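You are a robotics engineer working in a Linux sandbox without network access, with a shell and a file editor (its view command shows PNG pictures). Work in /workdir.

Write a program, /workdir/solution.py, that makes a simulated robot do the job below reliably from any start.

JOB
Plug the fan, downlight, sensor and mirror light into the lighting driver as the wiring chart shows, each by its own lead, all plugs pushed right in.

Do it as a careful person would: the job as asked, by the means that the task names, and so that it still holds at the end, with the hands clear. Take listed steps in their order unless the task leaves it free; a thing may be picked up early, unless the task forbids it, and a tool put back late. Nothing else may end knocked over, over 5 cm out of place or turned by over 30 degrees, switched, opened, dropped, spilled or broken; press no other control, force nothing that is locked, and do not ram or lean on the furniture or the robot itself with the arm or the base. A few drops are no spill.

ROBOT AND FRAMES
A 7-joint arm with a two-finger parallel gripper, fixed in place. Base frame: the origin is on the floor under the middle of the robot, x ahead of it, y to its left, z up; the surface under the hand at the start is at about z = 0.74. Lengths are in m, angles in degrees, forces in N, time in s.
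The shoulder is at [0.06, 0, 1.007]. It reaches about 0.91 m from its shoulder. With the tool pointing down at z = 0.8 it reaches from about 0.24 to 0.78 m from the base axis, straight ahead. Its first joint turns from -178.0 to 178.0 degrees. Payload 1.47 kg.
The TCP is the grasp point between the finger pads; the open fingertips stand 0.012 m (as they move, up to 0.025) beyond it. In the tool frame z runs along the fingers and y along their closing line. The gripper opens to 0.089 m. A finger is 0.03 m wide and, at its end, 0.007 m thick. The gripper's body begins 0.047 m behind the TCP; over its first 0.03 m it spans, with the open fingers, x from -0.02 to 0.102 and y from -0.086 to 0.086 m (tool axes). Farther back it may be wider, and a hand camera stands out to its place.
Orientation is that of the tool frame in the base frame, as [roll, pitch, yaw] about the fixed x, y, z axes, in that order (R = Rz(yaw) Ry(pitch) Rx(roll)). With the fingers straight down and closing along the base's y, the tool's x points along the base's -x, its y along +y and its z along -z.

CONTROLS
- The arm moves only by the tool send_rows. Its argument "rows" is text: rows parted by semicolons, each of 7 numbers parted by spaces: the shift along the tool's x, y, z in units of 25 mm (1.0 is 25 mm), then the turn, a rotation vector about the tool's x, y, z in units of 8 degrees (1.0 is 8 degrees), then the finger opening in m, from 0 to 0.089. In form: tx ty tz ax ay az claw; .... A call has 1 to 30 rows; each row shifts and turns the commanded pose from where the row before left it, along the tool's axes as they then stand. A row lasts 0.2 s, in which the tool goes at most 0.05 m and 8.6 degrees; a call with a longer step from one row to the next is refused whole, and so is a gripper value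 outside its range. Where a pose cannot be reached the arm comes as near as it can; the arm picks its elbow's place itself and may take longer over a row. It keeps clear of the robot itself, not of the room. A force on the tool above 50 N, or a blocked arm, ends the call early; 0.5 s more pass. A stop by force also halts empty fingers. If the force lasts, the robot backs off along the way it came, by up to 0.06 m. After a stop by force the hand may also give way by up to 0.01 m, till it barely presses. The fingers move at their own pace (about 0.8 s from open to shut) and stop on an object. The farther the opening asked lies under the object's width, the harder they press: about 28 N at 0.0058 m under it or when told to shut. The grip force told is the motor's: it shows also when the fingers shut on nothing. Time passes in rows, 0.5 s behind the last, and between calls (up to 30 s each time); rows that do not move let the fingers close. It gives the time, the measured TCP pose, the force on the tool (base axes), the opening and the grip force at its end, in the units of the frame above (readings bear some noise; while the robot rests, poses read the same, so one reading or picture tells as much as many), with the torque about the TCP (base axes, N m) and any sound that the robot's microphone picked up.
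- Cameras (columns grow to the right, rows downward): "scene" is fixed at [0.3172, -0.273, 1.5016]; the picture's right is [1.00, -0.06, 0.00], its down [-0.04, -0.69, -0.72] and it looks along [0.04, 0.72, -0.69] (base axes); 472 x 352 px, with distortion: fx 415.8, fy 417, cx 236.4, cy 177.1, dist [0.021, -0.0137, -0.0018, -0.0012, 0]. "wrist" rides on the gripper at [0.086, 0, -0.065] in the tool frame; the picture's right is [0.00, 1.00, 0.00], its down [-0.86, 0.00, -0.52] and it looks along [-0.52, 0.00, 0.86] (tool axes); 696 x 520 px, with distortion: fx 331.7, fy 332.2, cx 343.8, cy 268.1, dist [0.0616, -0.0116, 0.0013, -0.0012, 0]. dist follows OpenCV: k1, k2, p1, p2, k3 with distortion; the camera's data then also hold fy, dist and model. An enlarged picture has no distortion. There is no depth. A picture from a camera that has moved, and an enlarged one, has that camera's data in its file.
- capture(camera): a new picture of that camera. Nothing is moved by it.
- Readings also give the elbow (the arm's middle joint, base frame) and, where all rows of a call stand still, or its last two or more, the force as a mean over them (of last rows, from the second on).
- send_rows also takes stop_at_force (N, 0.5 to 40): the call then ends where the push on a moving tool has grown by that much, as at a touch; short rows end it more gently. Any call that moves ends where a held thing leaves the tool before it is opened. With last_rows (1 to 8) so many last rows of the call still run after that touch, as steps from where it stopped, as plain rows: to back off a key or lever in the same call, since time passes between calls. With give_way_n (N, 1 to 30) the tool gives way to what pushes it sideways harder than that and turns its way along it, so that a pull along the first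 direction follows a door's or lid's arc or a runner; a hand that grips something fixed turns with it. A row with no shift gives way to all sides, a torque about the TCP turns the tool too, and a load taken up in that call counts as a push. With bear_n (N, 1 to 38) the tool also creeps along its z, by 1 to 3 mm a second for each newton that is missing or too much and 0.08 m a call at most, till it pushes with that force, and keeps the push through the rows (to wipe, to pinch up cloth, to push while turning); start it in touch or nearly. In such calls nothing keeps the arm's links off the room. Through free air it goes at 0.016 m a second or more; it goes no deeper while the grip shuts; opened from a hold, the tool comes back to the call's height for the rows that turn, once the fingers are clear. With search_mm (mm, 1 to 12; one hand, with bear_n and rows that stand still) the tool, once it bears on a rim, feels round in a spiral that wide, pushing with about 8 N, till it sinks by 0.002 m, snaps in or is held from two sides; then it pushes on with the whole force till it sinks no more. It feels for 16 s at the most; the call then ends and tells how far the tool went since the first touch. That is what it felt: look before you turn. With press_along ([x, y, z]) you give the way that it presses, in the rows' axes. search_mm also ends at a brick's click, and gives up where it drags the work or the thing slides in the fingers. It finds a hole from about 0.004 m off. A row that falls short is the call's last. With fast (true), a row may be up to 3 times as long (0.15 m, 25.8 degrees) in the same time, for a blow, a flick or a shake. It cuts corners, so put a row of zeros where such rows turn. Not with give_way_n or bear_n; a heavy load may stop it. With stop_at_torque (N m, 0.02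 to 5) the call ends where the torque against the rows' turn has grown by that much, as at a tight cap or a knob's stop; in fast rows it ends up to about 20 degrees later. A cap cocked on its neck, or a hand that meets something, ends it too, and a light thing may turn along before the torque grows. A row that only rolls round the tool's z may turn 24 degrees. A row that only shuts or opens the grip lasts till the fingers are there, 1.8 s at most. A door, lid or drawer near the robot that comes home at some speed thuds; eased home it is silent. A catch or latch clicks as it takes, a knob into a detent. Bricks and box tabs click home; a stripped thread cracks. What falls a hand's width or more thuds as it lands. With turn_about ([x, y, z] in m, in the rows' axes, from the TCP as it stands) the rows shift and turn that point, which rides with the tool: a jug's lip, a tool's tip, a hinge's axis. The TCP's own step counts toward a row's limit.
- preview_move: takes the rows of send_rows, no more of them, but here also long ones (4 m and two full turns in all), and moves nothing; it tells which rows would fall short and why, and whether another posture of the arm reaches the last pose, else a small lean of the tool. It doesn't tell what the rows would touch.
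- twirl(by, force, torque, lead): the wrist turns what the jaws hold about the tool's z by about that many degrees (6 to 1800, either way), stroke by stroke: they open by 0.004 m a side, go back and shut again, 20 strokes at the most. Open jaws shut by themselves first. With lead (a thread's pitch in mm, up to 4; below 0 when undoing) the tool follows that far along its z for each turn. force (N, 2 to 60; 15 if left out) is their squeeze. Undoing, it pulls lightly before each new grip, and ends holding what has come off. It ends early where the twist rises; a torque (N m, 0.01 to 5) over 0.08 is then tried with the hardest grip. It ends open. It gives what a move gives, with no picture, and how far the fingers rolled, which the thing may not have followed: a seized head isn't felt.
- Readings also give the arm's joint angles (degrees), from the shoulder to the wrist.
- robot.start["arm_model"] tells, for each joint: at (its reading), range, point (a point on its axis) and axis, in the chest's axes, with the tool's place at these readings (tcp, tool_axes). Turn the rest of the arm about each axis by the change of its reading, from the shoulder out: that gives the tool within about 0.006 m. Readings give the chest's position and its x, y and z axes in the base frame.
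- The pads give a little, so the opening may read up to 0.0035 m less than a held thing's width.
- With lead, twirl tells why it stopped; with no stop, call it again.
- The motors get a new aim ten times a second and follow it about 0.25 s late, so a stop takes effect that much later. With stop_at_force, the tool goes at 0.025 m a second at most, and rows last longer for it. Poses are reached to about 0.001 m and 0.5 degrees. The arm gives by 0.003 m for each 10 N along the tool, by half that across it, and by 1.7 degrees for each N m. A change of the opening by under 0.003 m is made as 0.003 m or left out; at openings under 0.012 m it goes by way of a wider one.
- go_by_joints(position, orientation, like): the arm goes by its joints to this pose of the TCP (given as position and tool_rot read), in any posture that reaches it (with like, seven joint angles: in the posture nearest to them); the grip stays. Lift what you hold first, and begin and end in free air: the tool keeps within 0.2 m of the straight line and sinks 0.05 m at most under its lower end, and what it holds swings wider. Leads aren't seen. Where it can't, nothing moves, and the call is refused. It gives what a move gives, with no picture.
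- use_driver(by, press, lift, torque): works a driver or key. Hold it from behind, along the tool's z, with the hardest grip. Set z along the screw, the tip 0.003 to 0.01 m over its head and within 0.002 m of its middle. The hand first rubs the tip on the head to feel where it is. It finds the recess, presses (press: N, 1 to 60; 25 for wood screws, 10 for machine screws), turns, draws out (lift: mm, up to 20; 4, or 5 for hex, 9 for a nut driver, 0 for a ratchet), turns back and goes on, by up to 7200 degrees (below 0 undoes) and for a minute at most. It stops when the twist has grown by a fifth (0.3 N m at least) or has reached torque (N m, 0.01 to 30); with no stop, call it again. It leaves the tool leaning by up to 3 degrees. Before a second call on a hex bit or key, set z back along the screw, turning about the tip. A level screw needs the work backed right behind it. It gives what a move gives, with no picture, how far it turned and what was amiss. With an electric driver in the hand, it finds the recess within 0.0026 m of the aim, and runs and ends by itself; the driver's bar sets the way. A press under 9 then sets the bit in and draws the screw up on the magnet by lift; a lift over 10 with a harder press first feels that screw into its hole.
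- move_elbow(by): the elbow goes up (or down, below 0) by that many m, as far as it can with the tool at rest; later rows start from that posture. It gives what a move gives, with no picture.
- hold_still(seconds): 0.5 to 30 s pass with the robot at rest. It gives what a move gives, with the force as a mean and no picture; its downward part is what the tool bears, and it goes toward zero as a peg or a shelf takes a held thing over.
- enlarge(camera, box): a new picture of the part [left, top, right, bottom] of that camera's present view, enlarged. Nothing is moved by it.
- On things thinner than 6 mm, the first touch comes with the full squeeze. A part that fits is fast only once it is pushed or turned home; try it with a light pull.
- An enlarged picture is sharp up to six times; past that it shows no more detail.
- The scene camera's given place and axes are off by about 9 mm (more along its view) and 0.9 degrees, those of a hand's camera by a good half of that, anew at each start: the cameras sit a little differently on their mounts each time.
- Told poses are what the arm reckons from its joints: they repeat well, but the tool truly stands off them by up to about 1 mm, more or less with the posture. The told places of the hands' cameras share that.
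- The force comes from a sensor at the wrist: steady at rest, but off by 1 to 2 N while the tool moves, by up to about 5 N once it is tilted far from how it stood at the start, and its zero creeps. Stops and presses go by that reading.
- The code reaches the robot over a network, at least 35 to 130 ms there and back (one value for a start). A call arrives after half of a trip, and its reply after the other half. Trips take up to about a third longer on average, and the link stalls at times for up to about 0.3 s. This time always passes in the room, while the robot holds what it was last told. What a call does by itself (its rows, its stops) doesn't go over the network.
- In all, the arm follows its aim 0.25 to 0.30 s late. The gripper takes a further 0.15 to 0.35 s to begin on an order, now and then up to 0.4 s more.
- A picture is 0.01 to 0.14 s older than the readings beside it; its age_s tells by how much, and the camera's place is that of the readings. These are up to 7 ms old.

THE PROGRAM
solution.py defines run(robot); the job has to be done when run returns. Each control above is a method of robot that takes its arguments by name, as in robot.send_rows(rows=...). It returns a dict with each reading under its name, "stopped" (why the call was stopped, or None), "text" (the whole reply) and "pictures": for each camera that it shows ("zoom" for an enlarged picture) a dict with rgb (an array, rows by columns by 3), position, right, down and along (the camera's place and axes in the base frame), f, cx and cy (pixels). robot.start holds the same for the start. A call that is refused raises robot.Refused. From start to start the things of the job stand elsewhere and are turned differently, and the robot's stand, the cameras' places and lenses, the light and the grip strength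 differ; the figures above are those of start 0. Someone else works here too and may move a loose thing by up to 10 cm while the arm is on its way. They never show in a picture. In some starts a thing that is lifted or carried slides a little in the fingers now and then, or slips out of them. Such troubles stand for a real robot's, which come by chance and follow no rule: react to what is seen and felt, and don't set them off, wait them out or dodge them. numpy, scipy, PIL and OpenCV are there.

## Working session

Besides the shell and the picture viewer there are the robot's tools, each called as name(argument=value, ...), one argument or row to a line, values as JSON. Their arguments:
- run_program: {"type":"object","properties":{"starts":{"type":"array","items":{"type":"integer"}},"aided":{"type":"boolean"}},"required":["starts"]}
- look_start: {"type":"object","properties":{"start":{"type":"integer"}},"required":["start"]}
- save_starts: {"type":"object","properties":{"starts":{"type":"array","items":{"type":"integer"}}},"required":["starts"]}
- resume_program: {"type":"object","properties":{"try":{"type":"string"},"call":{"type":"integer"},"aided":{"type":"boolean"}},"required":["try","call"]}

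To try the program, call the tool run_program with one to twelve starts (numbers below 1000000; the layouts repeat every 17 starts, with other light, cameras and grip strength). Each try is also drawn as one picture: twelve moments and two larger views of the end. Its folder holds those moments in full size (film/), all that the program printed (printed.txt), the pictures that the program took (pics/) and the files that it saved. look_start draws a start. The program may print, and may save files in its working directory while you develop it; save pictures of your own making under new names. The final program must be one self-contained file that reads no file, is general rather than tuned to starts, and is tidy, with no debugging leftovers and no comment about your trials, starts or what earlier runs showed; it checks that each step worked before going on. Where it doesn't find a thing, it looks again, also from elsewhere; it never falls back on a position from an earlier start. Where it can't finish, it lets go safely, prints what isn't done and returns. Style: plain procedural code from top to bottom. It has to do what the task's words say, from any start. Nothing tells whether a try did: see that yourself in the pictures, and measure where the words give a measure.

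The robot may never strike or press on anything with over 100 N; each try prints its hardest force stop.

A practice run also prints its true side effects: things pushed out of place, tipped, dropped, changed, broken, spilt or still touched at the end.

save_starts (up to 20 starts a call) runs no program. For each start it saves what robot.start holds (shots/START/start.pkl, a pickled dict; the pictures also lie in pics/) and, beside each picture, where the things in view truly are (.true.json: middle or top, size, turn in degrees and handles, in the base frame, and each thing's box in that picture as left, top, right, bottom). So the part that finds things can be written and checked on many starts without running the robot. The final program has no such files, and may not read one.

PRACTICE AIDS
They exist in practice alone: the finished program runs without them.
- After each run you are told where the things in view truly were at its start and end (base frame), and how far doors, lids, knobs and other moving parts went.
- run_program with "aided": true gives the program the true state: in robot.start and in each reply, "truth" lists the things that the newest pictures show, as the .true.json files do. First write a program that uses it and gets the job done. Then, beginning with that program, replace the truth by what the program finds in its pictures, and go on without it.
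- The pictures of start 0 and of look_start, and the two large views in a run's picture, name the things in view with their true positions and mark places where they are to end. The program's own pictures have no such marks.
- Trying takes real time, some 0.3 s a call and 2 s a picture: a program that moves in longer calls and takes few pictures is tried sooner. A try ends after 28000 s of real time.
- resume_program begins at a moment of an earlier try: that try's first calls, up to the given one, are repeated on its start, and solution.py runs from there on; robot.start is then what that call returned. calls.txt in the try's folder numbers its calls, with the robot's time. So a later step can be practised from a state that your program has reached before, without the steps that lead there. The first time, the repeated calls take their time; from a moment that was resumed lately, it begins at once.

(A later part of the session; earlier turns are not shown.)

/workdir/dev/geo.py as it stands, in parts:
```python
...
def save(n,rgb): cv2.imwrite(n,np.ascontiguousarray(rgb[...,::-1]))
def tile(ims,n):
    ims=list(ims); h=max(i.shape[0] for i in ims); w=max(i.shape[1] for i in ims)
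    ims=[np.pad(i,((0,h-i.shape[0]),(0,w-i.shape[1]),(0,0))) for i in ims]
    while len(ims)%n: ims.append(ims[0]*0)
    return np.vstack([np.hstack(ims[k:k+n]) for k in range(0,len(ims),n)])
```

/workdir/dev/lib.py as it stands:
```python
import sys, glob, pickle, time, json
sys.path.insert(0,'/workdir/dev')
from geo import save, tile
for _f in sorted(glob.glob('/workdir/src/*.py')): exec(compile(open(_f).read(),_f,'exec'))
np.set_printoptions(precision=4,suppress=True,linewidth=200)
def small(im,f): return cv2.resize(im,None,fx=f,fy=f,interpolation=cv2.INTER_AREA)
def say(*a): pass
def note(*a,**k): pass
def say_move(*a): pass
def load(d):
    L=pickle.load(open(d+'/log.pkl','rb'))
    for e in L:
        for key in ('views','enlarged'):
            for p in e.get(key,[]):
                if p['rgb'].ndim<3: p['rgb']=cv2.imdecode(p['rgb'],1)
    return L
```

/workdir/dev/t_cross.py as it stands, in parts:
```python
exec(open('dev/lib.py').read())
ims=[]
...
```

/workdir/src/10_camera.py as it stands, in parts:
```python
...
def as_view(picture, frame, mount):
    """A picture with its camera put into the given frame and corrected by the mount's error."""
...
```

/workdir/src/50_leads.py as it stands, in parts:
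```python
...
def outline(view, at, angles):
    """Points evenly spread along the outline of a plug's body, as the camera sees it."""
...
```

View /workdir/view/a.png

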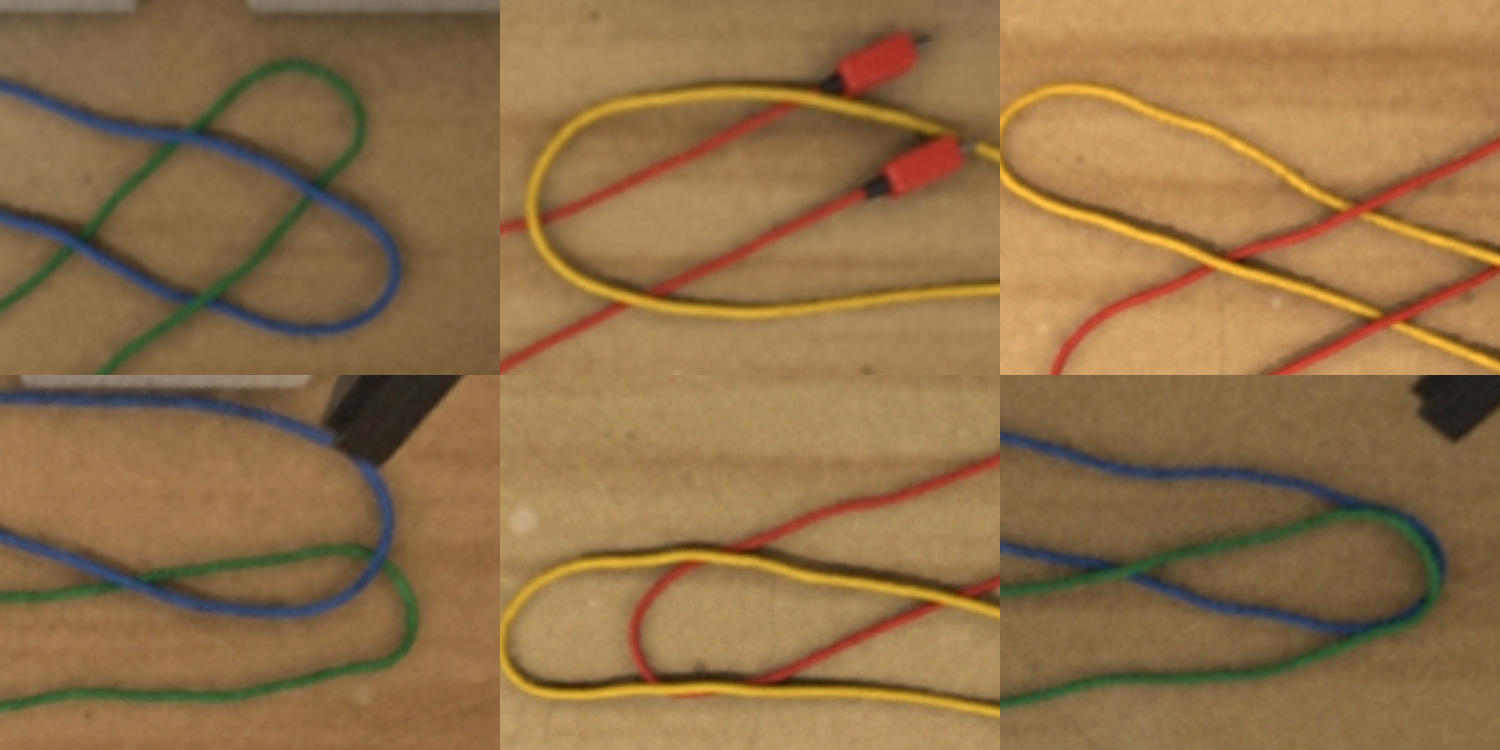

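```bash
cd /workdir; cat > dev/t_hover.py <<'E'
exec(open('dev/lib.py').read())
ims=[]
for d in sys.argv[1:]:
    for e in load(d):
        if e['kind']=='hover' and e['share']<0.8:
            v=as_view(e['views'][0],e['frame'],e['mount']); p=e['plug']
            o=outline(v,p['at'],p['angles']); c=o.mean(0).astype(int)
            im=cv2.resize(np.pad(v['rgb'],((60,60),(60,60),(0,0)))[c[1]:c[1]+120,c[0]:c[0]+120],None,fx=2.5,fy=2.5,interpolation=cv2.INTER_CUBIC)
            for q in (o-c+60.5)*2.5: cv2.circle(im,(int(q[0]),int(q[1])),1,(255,255,255),-1)
            cv2.putText(im,f"{d.split('start')[-1]} t={e['time']:.0f} {e['share']:.2f}",(3,15),0,0.5,(255,255,255),1); ims.append(im)
while len(ims)%5: ims.append(ims[0]*0)
save('view/a.png',tile(ims[:15],5))
E
python3 dev/t_hover.py runs/014_start4 runs/014_start16 runs/014_start7 runs/014_start5 runs/014_start12; grep -h "touch \[\|press" runs/014_start{4,5,12}/log.txt | cut -c1-110 | head -40
```

```text
   touch [-8.2  0.1  0.4]
   press 24 {} [ 0.5  0.  -0.2] snap 0.014
   press 1 {} [ 0.1  0.  -0.6] snap 0.014
   touch [-6.7  0.9  0. ]
   press 24 {} [ 2.   0.8 -0.3] snap 0.014
   press 1 {} [ 1.5  0.9 -0.6] snap 0.014
   touch [-6.1  0.7  0.1]
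   press 24 {} [ 2.   0.2 -0.3] snap 0.014
   press 1 {} [ 1.5  0.1 -0.7] snap 0.014
   touch [-8.9 -0.2  0.8]
   press 24 {} [ 1.6  0.5 -0.3] snap 0.014
   press 1 {} [ 1.4  0.  -0.8] snap 0.014
   touch [-7.8 -0.1 -0.6]
   press 24 {} [ 0.4  0.3 -1.2] snap 0.014
   press 1 {} [ 0.1  0.2 -1.6] snap 0.014
   touch [-6.4  1.   0.3]
   press 24 {} [ 2.3  1.4 -0.6] snap 0.014
   press 1 {} [ 1.8  1.  -1.2] snap 0.014
   touch [-8.1  0.8 -0.6]
   press 24 {} [1.5 0.8 0.2] snap 0.014
   press 1 {} [ 1.   0.8 -0.2] snap 0.014
   touch [-6.3  0.4 -0.2]
   press 24 {} [ 2.3  0.5 -0.4] snap 0.014
   press 1 {} [ 1.8  0.4 -0.8] snap 0.014
   touch [-6.1  0.1 -0.6]
   press 24 {} [ 2.1  0.2 -0.8] snap 0.0141
   press 1 {} [ 1.6  0.2 -1.2] snap 0.0141
   touch [-6.2  0.   0.3]
   press 24 {} [ 2.2 -0.1 -0.5] snap 0.0141
   press 1 {} [ 1.8 -0.1 -0.9] snap 0.0141
   touch [-8.8 -0.7  0.1]
   press 24 {} [ 0.3 -1.  -0.5] snap 0.0141
   press 1 {} [-0.3 -0.9 -0.9] snap 0.0141
   touch [-8.4 -0.7  0.2]
   press 24 {} [ 1.4 -0.3  0.1] snap 0.0147
   press 1 {} [ 0.6 -0.9 -0.2] snap 0.0147
   touch [-7.2 -0.8 -0.6]
   press 24 {} [ 1.4 -0.6 -0.7] snap 0.0141
   press 1 {} [ 0.8 -0.8 -1. ] snap 0.0141
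   touch [-6.7  0.  -0.2]
```

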